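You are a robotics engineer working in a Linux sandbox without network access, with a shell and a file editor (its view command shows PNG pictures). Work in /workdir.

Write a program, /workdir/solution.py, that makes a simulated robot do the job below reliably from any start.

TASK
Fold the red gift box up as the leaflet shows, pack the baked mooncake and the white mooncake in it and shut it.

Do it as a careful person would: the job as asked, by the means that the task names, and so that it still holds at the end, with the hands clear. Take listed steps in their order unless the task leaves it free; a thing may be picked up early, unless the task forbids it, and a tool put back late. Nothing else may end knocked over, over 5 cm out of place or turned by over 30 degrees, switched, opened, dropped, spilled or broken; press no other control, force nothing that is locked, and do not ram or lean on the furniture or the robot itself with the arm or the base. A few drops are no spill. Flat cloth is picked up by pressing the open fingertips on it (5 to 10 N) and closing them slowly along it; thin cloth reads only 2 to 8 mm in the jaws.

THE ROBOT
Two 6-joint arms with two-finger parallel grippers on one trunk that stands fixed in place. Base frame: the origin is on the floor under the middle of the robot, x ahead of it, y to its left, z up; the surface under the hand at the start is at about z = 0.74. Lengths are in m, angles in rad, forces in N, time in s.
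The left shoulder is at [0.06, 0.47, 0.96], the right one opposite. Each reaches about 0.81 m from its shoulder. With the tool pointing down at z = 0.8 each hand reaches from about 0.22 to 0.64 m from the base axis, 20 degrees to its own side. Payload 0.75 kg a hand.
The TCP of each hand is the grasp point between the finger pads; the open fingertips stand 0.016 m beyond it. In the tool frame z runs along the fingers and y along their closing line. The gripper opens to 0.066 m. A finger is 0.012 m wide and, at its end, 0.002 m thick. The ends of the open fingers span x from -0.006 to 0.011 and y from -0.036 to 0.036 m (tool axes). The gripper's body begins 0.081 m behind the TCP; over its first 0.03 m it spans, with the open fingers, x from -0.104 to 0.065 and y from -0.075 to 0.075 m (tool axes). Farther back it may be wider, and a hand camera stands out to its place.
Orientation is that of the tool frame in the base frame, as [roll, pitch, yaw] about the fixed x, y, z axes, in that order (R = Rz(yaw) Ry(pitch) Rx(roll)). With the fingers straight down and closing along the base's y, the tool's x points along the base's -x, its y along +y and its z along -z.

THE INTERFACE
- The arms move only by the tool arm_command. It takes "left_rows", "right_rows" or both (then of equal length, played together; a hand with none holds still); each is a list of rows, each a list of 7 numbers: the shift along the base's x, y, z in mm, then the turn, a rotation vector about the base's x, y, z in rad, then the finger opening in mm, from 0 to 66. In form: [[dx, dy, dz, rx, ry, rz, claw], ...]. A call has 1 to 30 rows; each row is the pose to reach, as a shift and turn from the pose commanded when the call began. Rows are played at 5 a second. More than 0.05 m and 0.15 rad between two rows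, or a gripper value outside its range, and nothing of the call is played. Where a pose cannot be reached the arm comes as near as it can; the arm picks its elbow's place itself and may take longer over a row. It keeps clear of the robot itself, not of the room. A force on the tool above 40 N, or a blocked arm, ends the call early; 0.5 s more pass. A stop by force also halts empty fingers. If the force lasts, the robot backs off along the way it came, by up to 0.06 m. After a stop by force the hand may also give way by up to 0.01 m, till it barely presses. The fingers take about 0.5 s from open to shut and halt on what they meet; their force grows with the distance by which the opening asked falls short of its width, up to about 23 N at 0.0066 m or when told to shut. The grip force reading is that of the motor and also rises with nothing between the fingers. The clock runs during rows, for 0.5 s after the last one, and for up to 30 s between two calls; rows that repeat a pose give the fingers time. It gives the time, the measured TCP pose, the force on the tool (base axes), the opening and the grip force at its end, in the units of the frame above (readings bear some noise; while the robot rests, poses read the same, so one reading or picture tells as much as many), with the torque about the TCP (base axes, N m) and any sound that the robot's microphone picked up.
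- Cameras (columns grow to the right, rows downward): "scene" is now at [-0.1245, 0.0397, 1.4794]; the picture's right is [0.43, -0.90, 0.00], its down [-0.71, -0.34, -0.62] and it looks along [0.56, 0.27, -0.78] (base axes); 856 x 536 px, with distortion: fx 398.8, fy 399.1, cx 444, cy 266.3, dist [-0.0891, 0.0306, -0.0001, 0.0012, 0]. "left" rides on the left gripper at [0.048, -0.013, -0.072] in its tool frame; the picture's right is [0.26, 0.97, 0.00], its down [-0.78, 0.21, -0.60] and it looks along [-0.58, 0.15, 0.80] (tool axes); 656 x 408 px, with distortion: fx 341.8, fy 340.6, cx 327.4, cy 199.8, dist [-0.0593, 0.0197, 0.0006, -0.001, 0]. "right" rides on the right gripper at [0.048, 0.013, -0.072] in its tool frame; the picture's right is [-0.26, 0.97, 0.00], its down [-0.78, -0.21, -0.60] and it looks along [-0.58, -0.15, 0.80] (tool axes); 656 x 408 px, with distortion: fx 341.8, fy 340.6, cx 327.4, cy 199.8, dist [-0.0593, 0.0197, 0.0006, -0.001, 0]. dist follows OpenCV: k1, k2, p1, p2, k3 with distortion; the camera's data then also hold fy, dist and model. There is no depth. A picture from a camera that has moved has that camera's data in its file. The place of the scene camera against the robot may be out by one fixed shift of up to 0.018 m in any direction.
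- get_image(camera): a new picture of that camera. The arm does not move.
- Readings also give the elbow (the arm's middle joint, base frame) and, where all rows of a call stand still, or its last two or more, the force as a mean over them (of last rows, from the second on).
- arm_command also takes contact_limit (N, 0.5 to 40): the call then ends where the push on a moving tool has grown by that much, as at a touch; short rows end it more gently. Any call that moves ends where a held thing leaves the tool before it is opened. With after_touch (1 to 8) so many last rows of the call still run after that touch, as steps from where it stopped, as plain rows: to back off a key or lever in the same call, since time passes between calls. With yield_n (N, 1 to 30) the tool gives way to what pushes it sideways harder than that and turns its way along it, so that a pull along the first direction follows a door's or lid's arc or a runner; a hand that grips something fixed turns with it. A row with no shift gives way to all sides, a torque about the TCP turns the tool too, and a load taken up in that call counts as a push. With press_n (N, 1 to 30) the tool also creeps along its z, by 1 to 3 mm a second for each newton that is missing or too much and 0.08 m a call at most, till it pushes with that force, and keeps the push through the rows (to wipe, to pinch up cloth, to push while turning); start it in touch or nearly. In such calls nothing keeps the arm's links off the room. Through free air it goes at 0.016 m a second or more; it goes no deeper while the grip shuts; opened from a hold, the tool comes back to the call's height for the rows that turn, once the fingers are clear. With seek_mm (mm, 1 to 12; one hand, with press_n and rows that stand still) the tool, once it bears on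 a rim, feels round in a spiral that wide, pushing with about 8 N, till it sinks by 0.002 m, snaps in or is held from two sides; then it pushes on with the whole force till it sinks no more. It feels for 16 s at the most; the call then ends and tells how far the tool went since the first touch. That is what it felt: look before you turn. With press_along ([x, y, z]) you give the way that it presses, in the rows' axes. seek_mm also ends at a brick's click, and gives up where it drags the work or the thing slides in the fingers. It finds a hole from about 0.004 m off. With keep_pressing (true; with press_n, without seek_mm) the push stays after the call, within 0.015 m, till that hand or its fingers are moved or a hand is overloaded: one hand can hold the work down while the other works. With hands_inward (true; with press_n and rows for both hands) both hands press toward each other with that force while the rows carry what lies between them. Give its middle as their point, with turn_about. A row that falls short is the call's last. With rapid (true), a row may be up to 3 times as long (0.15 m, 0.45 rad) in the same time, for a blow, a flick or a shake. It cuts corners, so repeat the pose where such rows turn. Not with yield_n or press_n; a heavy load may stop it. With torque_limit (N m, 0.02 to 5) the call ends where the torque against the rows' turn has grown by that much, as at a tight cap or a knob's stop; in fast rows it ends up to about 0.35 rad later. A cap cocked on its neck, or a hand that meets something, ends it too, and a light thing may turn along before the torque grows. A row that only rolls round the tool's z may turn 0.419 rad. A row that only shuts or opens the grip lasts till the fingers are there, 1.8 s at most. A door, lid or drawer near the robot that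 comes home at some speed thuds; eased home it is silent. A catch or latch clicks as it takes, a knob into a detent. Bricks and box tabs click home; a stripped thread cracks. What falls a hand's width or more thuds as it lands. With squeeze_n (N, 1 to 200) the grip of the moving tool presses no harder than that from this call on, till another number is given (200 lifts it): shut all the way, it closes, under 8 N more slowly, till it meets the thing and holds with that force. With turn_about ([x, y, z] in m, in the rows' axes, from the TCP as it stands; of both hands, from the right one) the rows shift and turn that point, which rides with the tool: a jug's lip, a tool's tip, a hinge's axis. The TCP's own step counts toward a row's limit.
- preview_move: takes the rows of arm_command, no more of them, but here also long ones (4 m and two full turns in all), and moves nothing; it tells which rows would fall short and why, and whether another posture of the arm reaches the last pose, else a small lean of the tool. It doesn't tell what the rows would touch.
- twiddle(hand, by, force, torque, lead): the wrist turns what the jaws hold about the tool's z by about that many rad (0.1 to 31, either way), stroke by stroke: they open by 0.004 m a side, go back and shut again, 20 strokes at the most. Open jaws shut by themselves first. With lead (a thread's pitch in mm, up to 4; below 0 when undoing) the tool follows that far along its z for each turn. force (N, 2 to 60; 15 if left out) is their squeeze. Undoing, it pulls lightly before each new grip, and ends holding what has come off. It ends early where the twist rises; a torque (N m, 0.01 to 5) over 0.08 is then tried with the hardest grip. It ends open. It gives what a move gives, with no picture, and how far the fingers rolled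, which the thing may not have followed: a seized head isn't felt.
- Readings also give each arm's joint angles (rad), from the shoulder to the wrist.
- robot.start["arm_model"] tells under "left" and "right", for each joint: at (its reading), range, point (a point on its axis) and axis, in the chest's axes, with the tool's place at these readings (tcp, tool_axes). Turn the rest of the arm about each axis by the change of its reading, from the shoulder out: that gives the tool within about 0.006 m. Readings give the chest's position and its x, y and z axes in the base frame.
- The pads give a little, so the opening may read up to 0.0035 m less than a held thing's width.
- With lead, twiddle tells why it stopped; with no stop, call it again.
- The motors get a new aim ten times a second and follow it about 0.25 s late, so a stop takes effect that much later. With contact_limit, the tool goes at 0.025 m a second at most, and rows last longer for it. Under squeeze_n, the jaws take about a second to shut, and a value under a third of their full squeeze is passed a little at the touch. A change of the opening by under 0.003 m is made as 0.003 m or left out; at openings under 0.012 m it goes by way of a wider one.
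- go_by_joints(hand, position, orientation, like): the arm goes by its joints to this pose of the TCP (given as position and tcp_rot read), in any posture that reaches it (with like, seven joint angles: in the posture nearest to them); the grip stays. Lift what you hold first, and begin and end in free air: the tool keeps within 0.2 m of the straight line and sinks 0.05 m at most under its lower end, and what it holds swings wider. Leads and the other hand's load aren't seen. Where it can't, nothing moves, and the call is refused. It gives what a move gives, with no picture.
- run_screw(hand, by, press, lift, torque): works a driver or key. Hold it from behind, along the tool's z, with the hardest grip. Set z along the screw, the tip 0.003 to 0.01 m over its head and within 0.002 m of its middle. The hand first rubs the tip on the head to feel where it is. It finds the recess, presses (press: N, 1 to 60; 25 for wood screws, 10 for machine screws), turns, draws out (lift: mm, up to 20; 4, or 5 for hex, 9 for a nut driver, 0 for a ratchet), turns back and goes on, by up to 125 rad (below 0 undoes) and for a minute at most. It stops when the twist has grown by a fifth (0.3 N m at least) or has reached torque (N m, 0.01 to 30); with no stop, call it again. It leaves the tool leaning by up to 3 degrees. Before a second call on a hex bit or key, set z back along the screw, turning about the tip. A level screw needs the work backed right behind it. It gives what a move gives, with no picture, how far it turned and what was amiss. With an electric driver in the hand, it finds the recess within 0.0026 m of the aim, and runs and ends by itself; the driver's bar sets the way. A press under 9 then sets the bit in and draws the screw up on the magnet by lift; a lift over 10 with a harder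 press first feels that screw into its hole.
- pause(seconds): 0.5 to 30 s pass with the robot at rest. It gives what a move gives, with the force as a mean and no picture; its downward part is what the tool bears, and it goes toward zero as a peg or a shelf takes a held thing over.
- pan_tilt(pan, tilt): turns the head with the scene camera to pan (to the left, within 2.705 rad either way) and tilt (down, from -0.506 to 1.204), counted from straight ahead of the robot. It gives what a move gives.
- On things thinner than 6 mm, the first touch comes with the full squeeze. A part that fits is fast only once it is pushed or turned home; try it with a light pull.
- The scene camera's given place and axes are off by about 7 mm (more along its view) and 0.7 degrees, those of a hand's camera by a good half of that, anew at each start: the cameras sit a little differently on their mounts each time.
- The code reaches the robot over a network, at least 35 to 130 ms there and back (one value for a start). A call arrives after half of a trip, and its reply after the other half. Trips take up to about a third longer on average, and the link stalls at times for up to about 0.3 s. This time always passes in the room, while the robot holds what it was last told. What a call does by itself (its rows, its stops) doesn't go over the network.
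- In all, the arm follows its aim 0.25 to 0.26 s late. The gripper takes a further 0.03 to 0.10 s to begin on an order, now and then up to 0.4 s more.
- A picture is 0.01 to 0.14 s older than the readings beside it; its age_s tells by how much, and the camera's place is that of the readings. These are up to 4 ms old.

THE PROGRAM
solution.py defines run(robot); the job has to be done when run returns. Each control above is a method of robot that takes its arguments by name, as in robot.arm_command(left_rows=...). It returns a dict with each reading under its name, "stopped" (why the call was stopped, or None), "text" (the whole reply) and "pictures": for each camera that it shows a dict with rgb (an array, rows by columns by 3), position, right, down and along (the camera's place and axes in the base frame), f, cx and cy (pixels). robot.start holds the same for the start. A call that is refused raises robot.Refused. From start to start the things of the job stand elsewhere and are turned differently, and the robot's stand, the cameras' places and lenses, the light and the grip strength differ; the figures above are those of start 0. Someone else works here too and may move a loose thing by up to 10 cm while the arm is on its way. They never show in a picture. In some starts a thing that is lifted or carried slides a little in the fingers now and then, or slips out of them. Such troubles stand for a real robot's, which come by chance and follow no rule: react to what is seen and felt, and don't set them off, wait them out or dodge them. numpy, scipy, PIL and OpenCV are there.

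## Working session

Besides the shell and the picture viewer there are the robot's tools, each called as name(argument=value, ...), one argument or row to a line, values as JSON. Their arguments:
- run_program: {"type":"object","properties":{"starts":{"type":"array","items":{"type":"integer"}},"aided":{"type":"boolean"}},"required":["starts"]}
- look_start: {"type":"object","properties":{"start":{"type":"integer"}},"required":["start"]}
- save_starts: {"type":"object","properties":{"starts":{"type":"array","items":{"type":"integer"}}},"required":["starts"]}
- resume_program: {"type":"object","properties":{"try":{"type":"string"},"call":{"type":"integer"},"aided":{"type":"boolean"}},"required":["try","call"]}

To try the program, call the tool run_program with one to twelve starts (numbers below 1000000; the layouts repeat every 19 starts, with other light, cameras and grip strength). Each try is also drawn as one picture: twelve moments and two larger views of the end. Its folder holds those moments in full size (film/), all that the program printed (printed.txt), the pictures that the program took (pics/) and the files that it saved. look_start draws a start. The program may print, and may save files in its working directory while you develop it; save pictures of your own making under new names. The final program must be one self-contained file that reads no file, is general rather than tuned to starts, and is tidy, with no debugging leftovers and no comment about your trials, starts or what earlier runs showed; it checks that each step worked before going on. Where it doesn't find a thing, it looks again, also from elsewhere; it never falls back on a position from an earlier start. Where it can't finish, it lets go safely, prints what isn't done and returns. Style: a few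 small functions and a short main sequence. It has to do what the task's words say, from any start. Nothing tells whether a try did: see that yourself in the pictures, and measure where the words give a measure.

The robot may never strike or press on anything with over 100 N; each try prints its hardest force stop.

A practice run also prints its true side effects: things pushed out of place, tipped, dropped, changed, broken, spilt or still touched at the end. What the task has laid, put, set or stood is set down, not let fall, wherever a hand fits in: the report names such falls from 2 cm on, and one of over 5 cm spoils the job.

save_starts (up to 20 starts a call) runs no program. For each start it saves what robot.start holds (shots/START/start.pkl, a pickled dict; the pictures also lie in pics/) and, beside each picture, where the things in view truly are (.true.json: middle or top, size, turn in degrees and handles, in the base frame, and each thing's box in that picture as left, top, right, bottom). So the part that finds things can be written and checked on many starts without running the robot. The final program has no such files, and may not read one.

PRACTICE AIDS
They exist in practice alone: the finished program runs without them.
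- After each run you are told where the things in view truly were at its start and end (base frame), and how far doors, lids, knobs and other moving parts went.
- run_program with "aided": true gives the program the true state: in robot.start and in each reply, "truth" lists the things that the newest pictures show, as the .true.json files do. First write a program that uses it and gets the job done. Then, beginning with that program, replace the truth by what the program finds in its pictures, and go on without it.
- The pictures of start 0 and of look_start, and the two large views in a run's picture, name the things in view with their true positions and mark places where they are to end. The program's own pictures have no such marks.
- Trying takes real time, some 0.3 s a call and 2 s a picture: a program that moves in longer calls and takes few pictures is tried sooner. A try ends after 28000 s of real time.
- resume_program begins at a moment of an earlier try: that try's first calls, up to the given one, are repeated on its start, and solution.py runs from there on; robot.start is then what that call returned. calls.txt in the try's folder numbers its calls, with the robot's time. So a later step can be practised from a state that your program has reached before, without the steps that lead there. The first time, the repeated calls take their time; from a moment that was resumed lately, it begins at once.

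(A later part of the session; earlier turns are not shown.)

run_program(
  starts=[1,2,3,4,5,6,7,8,9,10,11,12],
  aided=true,
)

```text
start 1: the program ran to its end; ended at 1547 s after 772 calls; force stops 1, the hardest at 40 N; side effects: none; picture: runs/089_start1/film.png
truly, at the start (base frame, m): red gift box middle [0.438, 0.278, 0.741], turned -101.0 degrees; baked mooncake middle [0.492, 0.055, 0.755], turned 72.0 degrees; red gift box inside top [0.44, 0.277, 0.743], turned -101.0 degrees; white mooncake middle [0.375, 0.058, 0.755], turned -150.0 degrees; red gift box left front ear middle [0.383, 0.398, 0.741], turned to -0.0 degrees (shut 90.0, open 0.0); red gift box left side middle [0.459, 0.383, 0.741], turned to -0.0 degrees (shut 90.0, open 0.0); red gift box right side middle [0.417, 0.173, 0.741], turned to -0.0 degrees (shut 90.0, open 0.0); red gift box right front ear middle [0.341, 0.188, 0.741], turned to -0.0 degrees (shut 90.0, open 0.0); red gift box front wall middle [0.362, 0.293, 0.741], turned to -0.0 degrees (shut 90.0, open 0.0); red gift box left back ear middle [0.534, 0.368, 0.741], turned to 0.0 degrees (shut 90.0, open 0.0); red gift box wall top middle [0.334, 0.298, 0.741], turned to -0.0 degrees (shut 90.0, open 0.0); red gift box inner wall middle [0.306, 0.304, 0.741], turned to -0.0 degrees (shut 90.0, open 0.0); red gift box right back ear middle [0.493, 0.158, 0.741], turned to 0.0 degrees (shut 90.0, open 0.0); red gift box back wall middle [0.514, 0.263, 0.741], turned to -0.0 degrees (shut 90.0, open 0.0); red gift box left lid wing middle [0.605, 0.341, 0.741], turned to 0.0 degrees (shut 90.0, open 0.0); red gift box lid middle [0.584, 0.249, 0.741], turned to -0.0 degrees (shut 90.0, open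 0.0)
truly, at the end (base frame, m): red gift box middle [0.404, -0.074, 0.741], turned 2.0 degrees; white mooncake middle [0.43, -0.068, 0.758], turned -149.0 degrees; red gift box wall top middle [0.405, -0.122, 0.793], turned to 87.0 degrees (shut 90.0, open 0.0); red gift box front wall middle [0.405, -0.125, 0.767], turned to 89.4 degrees (shut 90.0, open 0.0); red gift box inner wall middle [0.405, -0.118, 0.768], turned to 92.2 degrees (shut 90.0, open 0.0); red gift box lid flap middle [0.405, -0.114, 0.765], turned to 83.4 degrees (shut 90.0, open 0.0); red gift box left side middle [0.322, -0.076, 0.767], turned to 90.5 degrees (shut 90.0, open 0.0); red gift box left lid wing middle [0.328, -0.07, 0.772], turned to 94.9 degrees (shut 90.0, open 0.0); red gift box lid middle [0.403, -0.067, 0.789], turned to 96.2 degrees (shut 90.0, open 0.0); red gift box right front ear middle [0.457, -0.12, 0.766], turned to 89.6 degrees (shut 90.0, open 0.0); red gift box back wall middle [0.402, -0.021, 0.767], turned to 87.8 degrees (shut 90.0, open 0.0); red gift box right lid wing middle [0.478, -0.065, 0.772], turned to 98.4 degrees (shut 90.0, open 0.0); red gift box right side middle [0.484, -0.071, 0.767], turned to 91.3 degrees (shut 90.0, open 0.0); red gift box right back ear middle [0.454, -0.023, 0.766], turned to 89.7 degrees (shut 90.0, open 0.0); gift box leaflet middle [0.58, 0.667, 0.873], turned -94.0 degrees
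truly, parts that move: red gift box left front ear turns from 90 (shut) to 0 (open) degrees: -0 at the start, -71.8 to 166.8 on the way, 89.6 at the end; red gift box left side turns from 90 (shut) to 0 (open) degrees: -0 at the start, -0 to 158.9 on the way, 90.5 at the end; red gift box right side turns from 90 (shut) to 0 (open) degrees: -0 at the start, -0 to 160.8 on the way, 91.3 at the end; red gift box right front ear turns from 90 (shut) to 0 (open) degrees: -0 at the start, -77.7 to 166.7 on the way, 89.6 at the end; red gift box front wall turns from 90 (shut) to 0 (open) degrees: -0 at the start, -0.2 to 90.6 on the way, 89.4 at the end; red gift box left back ear turns from 90 (shut) to 0 (open) degrees: 0 at the start, -71.8 to 165.9 on the way, 89.7 at the end; red gift box wall top turns from 90 (shut) to 0 (open) degrees: -0 at the start, -0 to 98.5 on the way, 87 at the end; red gift box inner wall turns from 90 (shut) to 0 (open) degrees: -0 at the start, -1.2 to 109.7 on the way, 92.2 at the end
.8] | back=90 flap=75 lid=59 box [400. -72. 741.] 1 t0
       l err [ 1.9  2.8 -2.5] 6.0
 147 118 6 r tip [  1.9 -35.   79.1] err [ 1.9 -3.6  1. ] gap 0 F [-5.7 -8.2  3.2] | back=84 flap=90 lid=68 box [402. -71. 741.] 2 t0
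       l err [ 2.1  2.9 -3. ] 6.0
 147 118 9 r tip [  3.3 -34.6  79.4] err [ 3.1 -3.2  1.2] gap 0 F [-4.5 -8.9  3.2] | back=84 flap=92 lid=67 box [402. -71. 741.] 2 t0
       l err [ 2.6  2.5 -2.6] 6.0
 147 118 12 r tip [  2.8 -33.8  79.1] err [ 2.7 -2.4  1. ] gap 0 F [-3.6 -8.3  2.5] | back=84 flap=94 lid=67 box [403. -71. 741.] 2 t0
       l err [ 2.6  2.5 -2.6] 6.0
 147 118 14 r tip [  4.9 -33.1  80.4] err [ 4.6 -1.6  2.2] gap 0 F [-2.4 -6.5  2.7] | back=84 flap=96 lid=67 box [403. -71. 741.] 2 t0
       l err [ 2.9  2.5 -2.6] 6.0
 147 118 16 r tip [  5.2 -32.7  80.7] err [ 4.8 -1.3  2.5] gap 0 F [-3.4 -8.5  2.6] | back=84 flap=96 lid=67 box [403. -71. 741.] 2 t0
       l err [ 2.9  2.5 -2.6] 6.0
 147 118 18 r tip [  5.9 -31.1  83.2] err [5.7 0.3 4.8] gap 0 F [-3.4 -9.8  3.6] | back=84 flap=98 lid=67 box [403. -71. 741.] 2 t0
       l err [ 2.8  2.8 -2.9] 6.0
 161 110 18 r tip [  3.7 -38.7  62.8] err [3.5 0.4 5.4] gap 0 F [-0.4 -4.2  2.5] | back=90 flap=114 lid=65 box [404. -73. 741.] 2 t0
       l err [ 4.2 -2.9  6.6] 6.0
 161 110 18 r tip [  3.3 -38.7  62.6] err [3.1 0.5 5.1] gap 0 F [-0.1 -4.1  2.7] | back=90 flap=115 lid=66 box [404. -73. 741.] 2 t0
       l err [ 3.9 -3.   6.2] 9.0
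 161 110 18 r tip [  2.9 -38.6  62.3] err [2.7 0.6 4.9] gap 0 F [ 0.1 -4.6  1.8] | back=90 flap=116 lid=66 box [404. -73. 741.] 2 t0
       l err [ 3.5 -2.8  5.3] 12.0
 161 110 18 r tip [  2.8 -38.6  62.6] err [2.6 0.6 5.2] gap 0 F [ 0.8 -3.6  1.4] | back=89 flap=117 lid=70 box [403. -73. 741.] 2 t0
       l err [ 3.8 -2.7  2.3] 15.0
 161 70 0 r tip [ -0.9 -53.1  64.7] err [-0.8 -0.   0.4] gap 0 F [ 4.1  2.4 -4.4] | back=87 flap=94 lid=83 box [403. -73. 741.] 2 t0
       l err [ 0.1  2.3 -7.3] 15.0
 alone l tip [-0.1 56.7 35. ] err [ 0.1  2.3 -7.3] gap 66 F [ 2.5 -1.6  4.1] | back=87 flap=94 lid=83 box [403. -73. 741.] 2 t0
 down l tip [ 1.3 56.6 39.4] err [ 1.3  2.1 -2.7] gap 66 F [-3.   5.5  2.4] | back=90 flap=86 lid=94 box [404. -74. 741.] 2 t0
look 152 r n 207 share 0.67 mis 0.05 step [-4.   0.8  0.2] [ 0.   0.4 -0.4] back=90 flap=84 lid=94
look 153 r n 260 share 0.78 mis 0.04 step [-4.3 -2.5 -1.8] [ 0.   0.4 -0.4] back=90 flap=84 lid=94
shut back=90 flap=84 lid=94 | back=87.8 lid=96.2 flap=83.4 wing+=98.4 wing-=94.9 front=89.4 tab [-44.07, 0.89]

start 2: the program ran to its end; ended at 734 s after 407 calls; force stops 0; side effects: none; picture: runs/089_start2/film.png
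truly, at the start (base frame, m): red gift box middle [0.37, 0.33, 0.741], turned 56.0 degrees; baked mooncake middle [0.439, -0.107, 0.755], turned -16.0 degrees; red gift box inside top [0.369, 0.33, 0.743], turned 56.0 degrees; white mooncake middle [0.292, 0.063, 0.755], turned -56.0 degrees; red gift box back wall middle [0.306, 0.373, 0.741], turned to -0.0 degrees (shut 90.0, open 0.0); red gift box left side middle [0.31, 0.24, 0.741], turned to -0.0 degrees (shut 90.0, open 0.0); red gift box left back ear middle [0.247, 0.283, 0.741], turned to 0.0 degrees (shut 90.0, open 0.0); red gift box front wall middle [0.434, 0.286, 0.741], turned to -0.0 degrees (shut 90.0, open 0.0); red gift box left front ear middle [0.375, 0.197, 0.741], turned to -0.0 degrees (shut 90.0, open 0.0); red gift box lid middle [0.246, 0.413, 0.741], turned to -0.0 degrees (shut 90.0, open 0.0); red gift box wall top middle [0.458, 0.27, 0.741], turned to -0.0 degrees (shut 90.0, open 0.0); red gift box right side middle [0.43, 0.419, 0.741], turned to -0.0 degrees (shut 90.0, open 0.0); red gift box left lid wing middle [0.191, 0.335, 0.741], turned to 0.0 degrees (shut 90.0, open 0.0); red gift box right back ear middle [0.366, 0.461, 0.741], turned to 0.0 degrees (shut 90.0, open 0.0); red gift box inner wall middle [0.482, 0.255, 0.741], turned to -0.0 degrees (shut 90.0, open 0.0); red gift box right front ear middle [0.494, 0.375, 0.741], turned to -0.0 degrees (shut 90.0, open 0.0)
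truly, at the end (base frame, m): red gift box middle [0.424, 0.073, 0.744], turned -26.0 degrees; baked mooncake middle [0.393, -0.18, 0.755], turned -15.0 degrees; red gift box inside top [0.425, 0.075, 0.745], turned -26.0 degrees; white mooncake middle [0.277, -0.18, 0.755], turned -57.0 degrees; red gift box right side middle [0.497, 0.037, 0.77], turned to 88.0 degrees (shut 90.0, open 0.0); red gift box left front ear middle [0.303, 0.054, 0.768], turned to -38.9 degrees (shut 90.0, open 0.0); red gift box right front ear middle [0.475, -0.036, 0.77], turned to -24.5 degrees (shut 90.0, open 0.0); red gift box right back ear middle [0.539, 0.101, 0.77], turned to -17.0 degrees (shut 90.0, open 0.0); red gift box left side middle [0.351, 0.11, 0.768], turned to 91.1 degrees (shut 90.0, open 0.0); red gift box front wall middle [0.389, 0.004, 0.743], turned to -1.1 degrees (shut 90.0, open 0.0); red gift box wall top middle [0.377, -0.022, 0.743], turned to 6.4 degrees (shut 90.0, open 0.0); red gift box inner wall middle [0.364, -0.047, 0.745], turned to -0.2 degrees (shut 90.0, open 0.0); red gift box back wall middle [0.458, 0.143, 0.743], turned to -0.8 degrees (shut 90.0, open 0.0); red gift box left back ear middle [0.367, 0.181, 0.769], turned to -38.2 degrees (shut 90.0, open 0.0); altar set leaflet middle [0.6, -0.131, 0.873], turned 88.0 degrees; red gift box right lid wing middle [0.576, 0.167, 0.744], turned to 0.2 degrees (shut 90.0, open 0.0)
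truly, parts that move: red gift box back wall turns from 90 (shut) to 0 (open) degrees: -0 at the start, -1.6 to 0.5 on the way, -0.8 at the end; red gift box left side turns from 90 (shut) to 0 (open) degrees: -0 at the start, -0 to 159.8 on the way, 91.1 at the end; red gift box left back ear turns from 90 (shut) to 0 (open) degrees: 0 at the start, -74.5 to 0.3 on the way, -38.2 at the end; red gift box front wall turns from 90 (shut) to 0 (open) degrees: -0 at the start, -13.9 to 1.9 on the way, -1.1 at the end; red gift box left front ear turns from 90 (shut) to 0 (open) degrees: -0 at the start, -74.5 to 0.4 on the way, -38.9 at the end; red gift box lid turns from 90 (shut) to 0 (open) degrees: -0 at the start, -0.1 to 0.7 on the way, 0.2 at the end; red gift box wall top turns from 90 (shut) to 0 (open) degrees: -0 at the start, -0 to 24.2 on the way, 6.4 at the end; red gift box right side turns from 90 (shut) to 0 (open) degrees: -0 at the start, -0 to 149.7 on the way, 88 at the end
  plan  | l cost 0.55 tilt 26 az 132 cam -140 | r cost 0.79 tilt 40 az -98 cam 82
   in l tip [ 68.4 -52.9  48.1] err [ -7.9 -20.8  20.7] gap 44 F [  4.5 -15.9   2.6] | bear+=-17 bear-=-38 fear+=50 fear-=-39 front=-14 inner=2 side+=103 side-=91 top=17 box [424.  69. 763.] -28 t5
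look 85 l n 7 share 0.04 mis 0.07 step [0.6 0.4 0. ] [-0.   0.1 -0.1] bear+=-20 bear-=-40 fear+=61 fear-=-39 side+=82 side-=92 top=7
fear+ seen 56.0 bear+=-17 bear-=-38 fear+=26 fear-=-39 side+=82 side-=91 top=2 box [426.  74. 744.] -28 t1
   in l tip [ 92.1 -16.8  43. ] err [ 3.6 -3.3 14.3] gap 21 F [ 0.6 -1.5  3.1] | bear+=-17 bear-=-38 fear+=17 fear-=-39 front=-9 side+=120 side-=91 top=7 box [425.  74. 746.] -28 t2
look 86 l n 14 share 0.06 mis 0.09 step [-1.1 -0.9 -0.7] [ 0.  -0.4  0.4] bear+=-20 bear-=-40 fear+=101 fear-=-39 side+=93 side-=92 top=7
look 87 l n 23 share 0.07 mis 0.18 step [2.8 5.8 4. ] [-0.2 -0.1  0.3] bear+=-20 bear-=-40 fear+=-4 fear-=-39 side+=90 side-=92 top=7
look 88 l n 33 share 0.17 mis 0.06 step [-3.   7.5 11.4] [-0.3  0.5 -0.4] bear+=-20 bear-=-40 fear+=31 fear-=-39 side+=88 side-=92 top=7
look 89 l n 46 share 0.19 mis 0.03 step [26.5 -9.8 -5.6] [-0.8 -6.9  8.3] bear+=-20 bear-=-40 fear+=21 fear-=-39 side+=93 side-=93 top=6
TROUBLE fold_ear ('fear+',) cannot make out the box's fear+ | bear+=-17 bear-=-38 fear+=-24 fear-=-39 front=-4 side+=88 side-=91 top=4 box [424.  75. 745.] -27 t0
TROUBLE fold_ear ('fear+',) it found no way there; nothing moved | bear+=-17 bear-=-38 fear+=-24 fear-=-39 front=-4 side+=88 side-=91 top=4 box [424.  75. 745.] -27 t0
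TROUBLE fold_ear ('fear+',) it found no way there; nothing moved | bear+=-17 bear-=-38 fear+=-24 fear-=-39 side+=88 side-=91 top=6 box [424.  73. 744.] -26 t1
TROUBLE fold_ear ('fear+',) it found no way there; nothing moved | bear+=-17 bear-=-38 fear+=-24 fear-=-39 side+=88 side-=91 top=6 box [424.  73. 744.] -26 t1
TROUBLE fold_ear ('fear+',) it found no way there; nothing moved | bear+=-17 bear-=-38 fear+=-24 fear-=-39 side+=88 side-=91 top=6 box [424.  73. 744.] -26 t1
TROUBLE fold_ear ('fear+',) it found no way there; nothing moved | bear+=-17 bear-=-38 fear+=-24 fear-=-39 side+=88 side-=91 top=6 box [424.  73. 744.] -26 t1
Not done (it found no way there; nothing moved): fold_ear fear+, fold_ear bear+, fold_ear fear-, fold_ear bear-, crease front, lock_front, lift_edge wing+, lift_edge wing-, lift_edge flap, crease wing+, crease wing-, crease flap, raise_back, pack_cake baked, pack_cake white, shut_lid

start 3: the program ran to its end; ended at 1799 s after 1022 calls; force stops 0; side effects: none; picture: runs/089_start3/film.png
truly, at the start (base frame, m): red gift box middle [0.429, 0.227, 0.741], turned -102.0 degrees; baked mooncake middle [0.336, 0.006, 0.755], turned 37.0 degrees; red gift box inside top [0.431, 0.227, 0.743], turned -102.0 degrees; white mooncake middle [0.435, -0.06, 0.755], turned 73.0 degrees; red gift box left front ear middle [0.375, 0.347, 0.741], turned to -0.0 degrees (shut 90.0, open 0.0); red gift box front wall middle [0.353, 0.243, 0.741], turned to -0.0 degrees (shut 90.0, open 0.0); red gift box wall top middle [0.325, 0.248, 0.741], turned to -0.0 degrees (shut 90.0, open 0.0); red gift box left side middle [0.451, 0.332, 0.741], turned to -0.0 degrees (shut 90.0, open 0.0); red gift box inner wall middle [0.297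, 0.254, 0.741], turned to -0.0 degrees (shut 90.0, open 0.0); red gift box left back ear middle [0.526, 0.316, 0.741], turned to 0.0 degrees (shut 90.0, open 0.0); red gift box back wall middle [0.505, 0.211, 0.741], turned to -0.0 degrees (shut 90.0, open 0.0); red gift box right front ear middle [0.331, 0.138, 0.741], turned to -0.0 degrees (shut 90.0, open 0.0); red gift box right side middle [0.407, 0.122, 0.741], turned to -0.0 degrees (shut 90.0, open 0.0); red gift box left lid wing middle [0.597, 0.289, 0.741], turned to 0.0 degrees (shut 90.0, open 0.0); red gift box right back ear middle [0.482, 0.107, 0.741], turned to 0.0 degrees (shut 90.0, open 0.0); red gift box lid middle [0.575, 0.197, 0.741], turned to -0.0 degrees (shut 90.0, open 0.0)
truly, at the end (base frame, m): red gift box middle [0.383, -0.088, 0.741], turned 1.0 degrees; baked mooncake middle [0.509, -0.054, 0.755], turned 70.0 degrees; red gift box inside top [0.383, -0.086, 0.743], turned 1.0 degrees; white mooncake middle [0.397, -0.185, 0.755], turned 73.0 degrees; red gift box wall top middle [0.384, -0.136, 0.792], turned to 91.4 degrees (shut 90.0, open 0.0); red gift box left front ear middle [0.332, -0.137, 0.767], turned to 89.6 degrees (shut 90.0, open 0.0); red gift box left side middle [0.302, -0.089, 0.767], turned to 90.2 degrees (shut 90.0, open 0.0); red gift box inner wall middle [0.384, -0.132, 0.767], turned to 87.8 degrees (shut 90.0, open 0.0); red gift box front wall middle [0.384, -0.14, 0.767], turned to 89.4 degrees (shut 90.0, open 0.0); red gift box left back ear middle [0.33, -0.04, 0.767], turned to 90.6 degrees (shut 90.0, open 0.0); red gift box left lid wing middle [0.307, 0.023, 0.823], turned to 95.5 degrees (shut 90.0, open 0.0); red gift box back wall middle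 [0.383, -0.017, 0.759], turned to 43.2 degrees (shut 90.0, open 0.0); red gift box lid middle [0.382, 0.034, 0.809], turned to 1.0 degrees (shut 90.0, open 0.0); red gift box right back ear middle [0.436, -0.04, 0.767], turned to 92.7 degrees (shut 90.0, open 0.0); red gift box right side middle [0.465, -0.087, 0.767], turned to 90.1 degrees (shut 90.0, open 0.0); red gift box lid flap middle [0.381, 0.065, 0.862], turned to 52.5 degrees (shut 90.0, open 0.0)
truly, parts that move: red gift box left front ear turns from 90 (shut) to 0 (open) degrees: -0 at the start, -48.6 to 167.6 on the way, 89.6 at the end; red gift box front wall turns from 90 (shut) to 0 (open) degrees: -0 at the start, -0.4 to 90.5 on the way, 89.4 at the end; red gift box wall top turns from 90 (shut) to 0 (open) degrees: -0 at the start, -0 to 97.7 on the way, 91.4 at the end; red gift box left side turns from 90 (shut) to 0 (open) degrees: -0 at the start, -0 to 153.9 on the way, 90.2 at the end; red gift box inner wall turns from 90 (shut) to 0 (open) degrees: -0 at the start, -1.4 to 109 on the way, 87.8 at the end; red gift box left back ear turns from 90 (shut) to 0 (open) degrees: 0 at the start, -55.8 to 162 on the way, 90.6 at the end; red gift box back wall turns from 90 (shut) to 0 (open) degrees: -0 at the start, -0.3 to 87.2 on the way, 43.2 at the end; red gift box right front ear turns from 90 (shut) to 0 (open) degrees: -0 at the start, -77.1 to 163.3 on the way, 89.6 at the end
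 0.42
search ['0.98 390 -120 9', '0.82 405 -110 41']
cake True 0.54 0.29
search ['0.99 380 -125 9', '0.84 395 -110 45']
cake True 0.57 0.18
search ['0.97 380 -120 5', '0.82 400 -110 45']
cake True 0.54 0.21
survey [   1.   380.  -125.     0.2] {'baked': None, 'white': array([ 396.1, -189.5,  740. ])}
look 189 r n 479 share 0.72 mis 0.01 step [35.9 26.2 23.2] [ 0.1 -5.5  6.2] back=42 flap=50 lid=3
TROUBLE pack_cake ('baked',) no room to carry the white cake | back=43 flap=52 box [383. -88. 741.] 1 t0
search ['1.00 395 -75 9', '0.83 405 -70 45']
cake True 0.52 0.29
cake False 0.87 0.41
search ['1.01 395 -70 5', '0.83 410 -65 45']
cake True 0.53 0.34
search ['1.01 385 -75 5', '0.85 400 -70 37']
cake True 0.64 0.18
search ['1.00 395 -75 9', '0.82 405 -70 45']
cake True 0.52 0.28
survey [  1.  395.  -70.    0.1] {'baked': None, 'white': array([ 403.9, -148.2,  740. ])}
TROUBLE pack_cake ('baked',) no room to carry the white cake | back=43 flap=52 box [383. -88. 741.] 1 t0
search ['0.98 385 -90 9', '0.82 400 -85 41']
cake True 0.52 0.28
cake False 0.89 0.38
search ['0.99 390 -90 9', '0.82 405 -80 45']
cake True 0.50 0.29
search ['0.99 380 -95 9', '0.83 395 -85 41']
cake True 0.60 0.18
search ['0.99 385 -90 9', '0.82 400 -85 41']
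cake True 0.52 0.31
survey [  1.  380.  -95.    0.2] {'baked': None, 'white': array([ 396.2, -162.3,  740. ])}
TROUBLE pack_cake ('baked',) no room to carry the white cake | back=43 flap=52 box [383. -88. 741.] 1 t0
search ['1.00 390 -75 5', '0.83 405 -70 45']
cake True 0.56 0.32
cake False 0.84 0.38
search ['1.00 395 -75 5', '0.82 410 -75 37']
cake True 0.54 0.32
search ['1.02 390 -85 9', '0.85 400 -75 45']
cake True 0.63 0.19
search ['1.00 390 -75 5', '0.83 405 -75 41']
cake True 0.52 0.31
survey [  1.  390.  -85.    0.2] {'baked': None, 'white': array([ 402.1, -152.5,  740. ])}
TROUBLE pack_cake ('baked',) no room to carry the white cake | back=43 flap=52 box [383. -88. 741.] 1 t0
search ['0.99 385 -75 5', '0.83 400 -70 45']
cake True 0.55 0.28
cake False 0.86 0.41
search ['1.01 390 -75 5', '0.83 405 -70 45']
cake True 0.53 0.35
search ['1.01 385 -80 9', '0.84 400 -70 45']
cake True 0.58 0.19
search ['0.99 385 -75 5', '0.83 400 -70 45']
cake True 0.55 0.30
survey [  1.  390.  -75.    0.1] {'baked': None, 'white': array([ 398.8, -151.9,  740. ])}
TROUBLE pack_cake ('baked',) no room to carry the white cake | back=43 flap=52 box [383. -88. 741.] 1 t0
Not done (no room to carry the white cake): pack_cake baked, pack_cake white, shut_lid

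start 4: the program ran to its end; ended at 1483 s after 756 calls; force stops 0; side effects: none; picture: runs/089_start4/film.png
truly, at the start (base frame, m): red gift box middle [0.488, 0.297, 0.741], turned -77.0 degrees; baked mooncake middle [0.398, -0.089, 0.755], turned -83.0 degrees; red gift box inside top [0.489, 0.298, 0.743], turned -77.0 degrees; white mooncake middle [0.396, 0.07, 0.755], turned 85.0 degrees; red gift box inner wall middle [0.356, 0.267, 0.741], turned to -0.0 degrees (shut 90.0, open 0.0); red gift box wall top middle [0.384, 0.273, 0.741], turned to -0.0 degrees (shut 90.0, open 0.0); red gift box front wall middle [0.412, 0.28, 0.741], turned to -0.0 degrees (shut 90.0, open 0.0); red gift box right front ear middle [0.436, 0.176, 0.741], turned to -0.0 degrees (shut 90.0, open 0.0); red gift box left front ear middle [0.388, 0.384, 0.741], turned to -0.0 degrees (shut 90.0, open 0.0); red gift box right side middle [0.512, 0.193, 0.741], turned to -0.0 degrees (shut 90.0, open 0.0); red gift box left side middle [0.463, 0.402, 0.741], turned to -0.0 degrees (shut 90.0, open 0.0); red gift box back wall middle [0.563, 0.315, 0.741], turned to -0.0 degrees (shut 90.0, open 0.0); red gift box right back ear middle [0.587, 0.211, 0.741], turned to 0.0 degrees (shut 90.0, open 0.0); red gift box left back ear middle [0.538, 0.419, 0.741], turned to 0.0 degrees (shut 90.0, open 0.0); altar set leaflet middle [0.691, -0.03, 0.873], turned 90.0 degrees; red gift box lid middle [0.633, 0.331, 0.741], turned to -0.0 degrees (shut 90.0, open 0.0)
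truly, at the end (base frame, m): red gift box middle [0.41, -0.093, 0.741], turned 4.0 degrees; white mooncake middle [0.441, -0.093, 0.758], turned 98.0 degrees; red gift box lid flap middle [0.413, -0.129, 0.812], turned to 93.0 degrees (shut 90.0, open 0.0); red gift box left lid wing middle [0.334, -0.094, 0.797], turned to 93.9 degrees (shut 90.0, open 0.0); red gift box wall top middle [0.414, -0.142, 0.792], turned to 94.8 degrees (shut 90.0, open 0.0); red gift box left side middle [0.329, -0.099, 0.767], turned to 90.4 degrees (shut 90.0, open 0.0); red gift box front wall middle [0.414, -0.145, 0.767], turned to 89.5 degrees (shut 90.0, open 0.0); red gift box inner wall middle [0.414, -0.138, 0.767], turned to 84.4 degrees (shut 90.0, open 0.0); red gift box lid middle [0.409, -0.079, 0.812], turned to 70.3 degrees (shut 90.0, open 0.0); red gift box right front ear middle [0.466, -0.138, 0.767], turned to 89.6 degrees (shut 90.0, open 0.0); red gift box left back ear middle [0.354, -0.049, 0.767], turned to 89.3 degrees (shut 90.0, open 0.0); red gift box right lid wing middle [0.485, -0.083, 0.797], turned to 95.4 degrees (shut 90.0, open 0.0); red gift box back wall middle [0.406, -0.04, 0.767], turned to 84.7 degrees (shut 90.0, open 0.0); red gift box right side middle [0.491, -0.088, 0.767], turned to 90.4 degrees (shut 90.0, open 0.0); red gift box right back ear middle [0.459, -0.041, 0.767], turned to 89.3 degrees (shut 90.0, open 0.0)
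truly, parts that move: red gift box inner wall turns from 90 (shut) to 0 (open) degrees: -0 at the start, -1.1 to 109.3 on the way, 84.4 at the end; red gift box wall top turns from 90 (shut) to 0 (open) degrees: -0 at the start, -0 to 98.3 on the way, 94.8 at the end; red gift box front wall turns from 90 (shut) to 0 (open) degrees: -0 at the start, -0.2 to 90.6 on the way, 89.5 at the end; red gift box right front ear turns from 90 (shut) to 0 (open) degrees: -0 at the start, -77 to 165.1 on the way, 89.6 at the end; red gift box left front ear turns from 90 (shut) to 0 (open) degrees: -0 at the start, -73.9 to 169.1 on the way, 89.6 at the end; red gift box right side turns from 90 (shut) to 0 (open) degrees: -0 at the start, -0 to 160.6 on the way, 90.4 at the end; red gift box left side turns from 90 (shut) to 0 (open) degrees: -0 at the start, -0 to 159.6 on the way, 90.4 at the end; red gift box back wall turns from 90 (shut) to 0 (open) degrees: -0 at the start, -0.1 to 90.7 on the way, 84.7 at the end
-4.3 -5.8 -4.8] [-0.   0.1 -0.1] back=92 flap=84 lid=87
look 138 r n 158 share 0.62 mis 0.16 step [ 6.7 -5.9 -4.3] [-0.   0.2 -0.2] back=93 flap=84 lid=97
look 139 r n 239 share 0.71 mis 0.01 step [ 4.3 -5.5 -5. ] [-0.1  0.1 -0.3] back=45 flap=51 lid=41
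  plan  | l cost 0.38 tilt 41 az 91 cam -179 | r cost 0.25 tilt 58 az -89 cam 91
look 140 r n 279 share 0.70 mis 0.01 step [-0.1 -0.6 -0.1] [-0.2 -0.  -0.3] back=45 flap=60 lid=41
 4 l tip [  0.6 121.2  75.3] err [-0.   1.2 -1.5] gap 66 F [-4.5  5.1  0.8] | back=56 flap=53 lid=42 box [411. -80. 742.] 1 t0
 in l tip [ 0.6 50.5 51.7] err [ 0.1 -2.  10.4] gap 65 F [-9.4 12.1 13.8] | back=91 flap=53 lid=48 box [411. -80. 741.] 1 t0
 insist [  0.   -2.5 -12. ] l tip [ 0.6 50.5 51.5] err [ 0.2 -2.1 10.1] gap 65 F [-7.6 11.4 17. ] | back=91 flap=53 lid=48 box [411. -80. 741.] 1 t0
 147 80 3 r tip [  1.  -46.3  86.9] err [ 0.9 -1.7  0.7] gap 0 F [-5.7 -4.6  3.7] | back=91 flap=82 lid=54 box [412. -82. 741.] 1 t0
       l err [ 1.4 -3.3  9.7] 12.0
 147 118 6 r tip [  3.1 -33.9  79. ] err [ 3.  -2.5  0.8] gap 0 F [-4.7 -6.2  3.1] | back=91 flap=113 lid=50 box [413. -82. 741.] 1 t0
       l err [ 1.3 -3.5  9.7] 12.0
 161 110 6 r tip [  0.  -38.9  57.8] err [0.1 0.3 0.5] gap 0 F [ 0.2 -1.5  1.5] | back=90 flap=113 lid=64 box [413. -82. 741.] 1 t0
       l err [ 2.  -3.3  9.7] 12.0
 161 110 6 r tip [ -0.4 -39.3  57.6] err [-0.4 -0.1  0.3] gap 0 F [-0.5 -1.9  2.4] | back=90 flap=113 lid=64 box [413. -82. 741.] 1 t0
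       l err [ 1.9 -4.2  9.8] 15.0
 161 110 6 r tip [  0.2 -39.6  57.9] err [ 0.2 -0.4  0.6] gap 0 F [-1.2 -2.   2.6] | back=90 flap=112 lid=64 box [413. -82. 741.] 1 t0
       l err [ 2.3 -4.5  9.9] 18.0
 161 110 6 r tip [  0.8 -39.8  57.8] err [ 0.8 -0.6  0.5] gap 0 F [-0.2 -2.   3.4] | back=91 flap=113 lid=63 box [413. -82. 741.] 1 t0
       l err [ 1.9 -5.   9.5] 21.0
 161 70 0 r tip [ -0.5 -52.4  63.3] err [-0.5  0.7 -1. ] gap 0 F [ 3.5  3.3 -4.8] | back=90 flap=100 lid=64 box [413. -82. 741.] 1 t0
       l err [ 2.2 -4.4  9.2] 21.0
 alone l tip [ 2.5 48.6 51.1] err [ 2.2 -4.4  9.2] gap 65 F [-0.3  1.1 20.9] | back=90 flap=100 lid=64 box [413. -82. 741.] 1 t0
 down l tip [ 6.9 49.  65.8] err [ 6.4 -4.3 25.8] gap 66 F [ 4.  -2.5 16.3] | back=85 flap=93 lid=71 box [418. -92. 741.] 1 t0
look 141 r n 147 share 0.64 mis 0.03 step [-11.   -2.1  -2.3] [ 0.  -0.2  0.2] back=85 flap=84 lid=94
shut back=85 flap=84 lid=94 | back=84.7 lid=70.5 flap=93.0 wing+=95.4 wing-=94.0 bear-=89.3 front=89.5 tab [-44.08, -0.05]

start 5: the program ran to its end; ended at 1608 s after 783 calls; force stops 0; side effects: none; picture: runs/089_start5/film.png
truly, at the start (base frame, m): red gift box middle [0.353, 0.338, 0.741], turned -92.0 degrees; baked mooncake middle [0.35, 0.093, 0.755], turned -165.0 degrees; red gift box inside top [0.355, 0.338, 0.743], turned -92.0 degrees; white mooncake middle [0.372, -0.036, 0.755], turned -83.0 degrees; red gift box left front ear middle [0.279, 0.448, 0.741], turned to -0.0 degrees (shut 90.0, open 0.0); red gift box left side middle [0.356, 0.445, 0.741], turned to -0.0 degrees (shut 90.0, open 0.0); red gift box front wall middle [0.276, 0.341, 0.741], turned to -0.0 degrees (shut 90.0, open 0.0); red gift box left back ear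 middle [0.433, 0.443, 0.741], turned to 0.0 degrees (shut 90.0, open 0.0); red gift box wall top middle [0.247, 0.342, 0.741], turned to -0.0 degrees (shut 90.0, open 0.0); red gift box inner wall middle [0.218, 0.343, 0.741], turned to -0.0 degrees (shut 90.0, open 0.0); red gift box back wall middle [0.43, 0.336, 0.741], turned to -0.0 degrees (shut 90.0, open 0.0); red gift box right front ear middle [0.272, 0.234, 0.741], turned to -0.0 degrees (shut 90.0, open 0.0); red gift box right side middle [0.349, 0.231, 0.741], turned to -0.0 degrees (shut 90.0, open 0.0); red gift box left lid wing middle [0.508, 0.428, 0.741], turned to 0.0 degrees (shut 90.0, open 0.0); red gift box right back ear middle [0.426, 0.229, 0.741], turned to 0.0 degrees (shut 90.0, open 0.0); red gift box lid middle [0.502, 0.333, 0.741], turned to -0.0 degrees (shut 90.0, open 0.0)
truly, at the end (base frame, m): red gift box middle [0.407, -0.074, 0.741], turned 1.0 degrees; baked mooncake middle [0.379, -0.071, 0.758], turned -169.0 degrees; red gift box wall top middle [0.408, -0.123, 0.793], turned to 89.1 degrees (shut 90.0, open 0.0); red gift box front wall middle [0.408, -0.126, 0.767], turned to 89.4 degrees (shut 90.0, open 0.0); red gift box inner wall middle [0.407, -0.119, 0.767], turned to 90.1 degrees (shut 90.0, open 0.0); red gift box lid flap middle [0.407, -0.114, 0.765], turned to 83.3 degrees (shut 90.0, open 0.0); red gift box left side middle [0.326, -0.076, 0.767], turned to 91.3 degrees (shut 90.0, open 0.0); red gift box left lid wing middle [0.331, -0.07, 0.772], turned to 94.8 degrees (shut 90.0, open 0.0); red gift box lid middle [0.406, -0.067, 0.789], turned to 96.3 degrees (shut 90.0, open 0.0); red gift box right front ear middle [0.459, -0.121, 0.766], turned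 to 89.6 degrees (shut 90.0, open 0.0); red gift box back wall middle [0.406, -0.021, 0.767], turned to 87.8 degrees (shut 90.0, open 0.0); red gift box right lid wing middle [0.482, -0.067, 0.772], turned to 95.8 degrees (shut 90.0, open 0.0); red gift box right side middle [0.488, -0.072, 0.767], turned to 91.1 degrees (shut 90.0, open 0.0); red gift box right back ear middle [0.458, -0.025, 0.766], turned to 89.5 degrees (shut 90.0, open 0.0); altar set leaflet middle [0.601, -0.082, 0.873], turned 88.0 degrees; gift box leaflet middle [0.599, 0.68, 0.873], turned -90.0 degrees
truly, parts that move: red gift box left front ear turns from 90 (shut) to 0 (open) degrees: -0 at the start, -72.4 to 165.8 on the way, 89.6 at the end; red gift box left side turns from 90 (shut) to 0 (open) degrees: -0 at the start, -0 to 159.1 on the way, 91.3 at the end; red gift box front wall turns from 90 (shut) to 0 (open) degrees: -0 at the start, -0.2 to 90.6 on the way, 89.4 at the end; red gift box left back ear turns from 90 (shut) to 0 (open) degrees: 0 at the start, -72.3 to 163.6 on the way, 89.5 at the end; red gift box wall top turns from 90 (shut) to 0 (open) degrees: -0 at the start, -0 to 97.1 on the way, 89.1 at the end; red gift box inner wall turns from 90 (shut) to 0 (open) degrees: -0 at the start, -1.3 to 109.3 on the way, 90.1 at the end; red gift box back wall turns from 90 (shut) to 0 (open) degrees: -0 at the start, -0.1 to 90.6 on the way, 87.8 at the end; red gift box right front ear turns from 90 (shut) to 0 (open) degrees: -0 at the start, -77.3 to 166.1 on the way, 89.6 at the end
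  -0. ] back=44 flap=48
 4 l tip [ -0.4 166.8  75.2] err [-0.5  1.5 -1.3] gap 65 F [-3.8  4.5  0. ] | back=61 flap=50 lid=2 box [407. -73. 741.] 0 t0
 in l tip [ 1.8 56.4 40.7] err [ 1.6  3.  -0.7] gap 66 F [-4.7  6.2  2.4] | back=91 flap=50 lid=54 box [407. -73. 741.] 0 t0
 insist [ 0.  -2.5 -6. ] l tip [ 1.8 56.4 40.7] err [ 1.6  3.  -0.7] gap 66 F [-4.7  6.2  2.4] | back=91 flap=50 lid=54 box [407. -73. 741.] 0 t0
 147 80 3 r tip [  1.4 -45.2  86.8] err [ 1.4 -0.6  0.7] gap 0 F [-5.2 -4.3  4.2] | back=89 flap=70 lid=61 box [407. -73. 741.] 0 t0
       l err [ 0.6  2.7 -4. ] 6.0
 147 118 6 r tip [  2.9 -35.3  78.4] err [ 2.8 -3.8  0.3] gap 0 F [-5.3 -8.5  4.3] | back=84 flap=86 lid=68 box [408. -72. 741.] 1 t0
       l err [ 0.5  3.2 -4.2] 6.0
 147 118 9 r tip [  3.4 -34.3  78.6] err [ 3.3 -2.8  0.4] gap 0 F [-5.1 -9.3  4.2] | back=84 flap=88 lid=68 box [409. -72. 741.] 1 t0
       l err [ 0.7  3.5 -4.3] 6.0
 147 118 12 r tip [  4.4 -34.3  78.4] err [ 4.1 -2.8  0.2] gap 0 F [-3.5 -9.3  3.8] | back=84 flap=91 lid=68 box [409. -72. 741.] 1 t0
       l err [ 1.7  2.8 -3.6] 6.0
 147 118 15 r tip [  4.3 -33.8  78.4] err [ 4.  -2.4  0.1] gap 0 F [-5.1 -9.2  3.6] | back=84 flap=93 lid=68 box [409. -72. 741.] 1 t0
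       l err [ 1.9  2.6 -3.5] 6.0
 147 118 17 r tip [  4.6 -33.5  78.6] err [ 4.4 -2.1  0.3] gap 0 F [ -4.  -10.1   3. ] | back=84 flap=93 lid=68 box [409. -72. 741.] 1 t0
       l err [ 1.7  2.8 -3.7] 6.0
 147 118 20 r tip [  3.9 -32.2  79.1] err [ 3.6 -0.8  0.8] gap 0 F [-1.2 -9.6  2.2] | back=84 flap=98 lid=68 box [410. -73. 741.] 1 t0
       l err [ 1.9  2.5 -3.5] 6.0
 161 110 20 r tip [  4.8 -37.8  62.7] err [4.7 1.3 5.3] gap 0 F [ 1.2 -5.2  3.2] | back=86 flap=96 lid=79 box [410. -72. 741.] 1 t0
       l err [ 2.7  2.7 -2.8] 6.0
 161 70 0 r tip [  1.6 -53.2  62.8] err [ 1.5 -0.1 -1.5] gap 0 F [ 4.1  1.6 -4.5] | back=86 flap=96 lid=78 box [407. -75. 741.] 1 t0
       l err [-1.6 -0.1 -2.6] 6.0
 alone l tip [-1.7 54.  39.5] err [-1.6 -0.1 -2.6] gap 66 F [-2.3  4.4  2.5] | back=86 flap=96 lid=78 box [407. -75. 741.] 1 t0
 down l tip [-0.8 56.4 39. ] err [-0.9  1.7 -3.2] gap 66 F [-7.5 11.1  1. ] | back=88 flap=83 lid=96 box [407. -75. 741.] 1 t0
look 155 r n 192 share 0.66 mis 0.04 step [ 1.3 -1.7 -1.1] [ 0.1  0.8 -0.9] back=90 flap=84 lid=95
look 156 r n 232 share 0.74 mis 0.04 step [ 0.4 -0.8 -0.2] [-0.   0.7 -0.9] back=90 flap=84 lid=93
shut back=90 flap=84 lid=93 | back=87.8 lid=96.3 flap=83.3 wing+=95.8 wing-=94.8 front=89.4 tab [-44.06, 0.64]

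start 6: the program ran to its end; ended at 2127 s after 1059 calls; force stops 0; side effects: none; picture: runs/089_start6/film.png
truly, at the start (base frame, m): red gift box middle [0.396, 0.261, 0.741], turned 78.0 degrees; baked mooncake middle [0.351, 0.107, 0.755], turned -108.0 degrees; red gift box inside top [0.394, 0.261, 0.743], turned 78.0 degrees; white mooncake middle [0.43, -0.065, 0.755], turned 90.0 degrees; red gift box left back ear middle [0.299, 0.172, 0.741], turned to 0.0 degrees (shut 90.0, open 0.0); red gift box left side middle [0.374, 0.156, 0.741], turned to -0.0 degrees (shut 90.0, open 0.0); red gift box left lid wing middle [0.228, 0.199, 0.741], turned to 0.0 degrees (shut 90.0, open 0.0); red gift box left front ear middle [0.45, 0.14, 0.741], turned to -0.0 degrees (shut 90.0, open 0.0); red gift box right back ear middle [0.342, 0.381, 0.741], turned to 0.0 degrees (shut 90.0, open 0.0); red gift box back wall middle [0.32, 0.276, 0.741], turned to -0.0 degrees (shut 90.0, open 0.0); red gift box right lid wing middle [0.266, 0.384, 0.741], turned to 0.0 degrees (shut 90.0, open 0.0); red gift box right side middle [0.417, 0.366, 0.741], turned to -0.0 degrees (shut 90.0, open 0.0); red gift box lid middle [0.25, 0.291, 0.741], turned to -0.0 degrees (shut 90.0, open 0.0); red gift box right front ear middle [0.493, 0.35, 0.741], turned to -0.0 degrees (shut 90.0, open 0.0); red gift box front wall middle [0.471, 0.245, 0.741], turned to -0.0 degrees (shut 90.0, open 0.0); red gift box wall top middle [0.5, 0.239, 0.741], turned to -0.0 degrees (shut 90.0, open 0.0)
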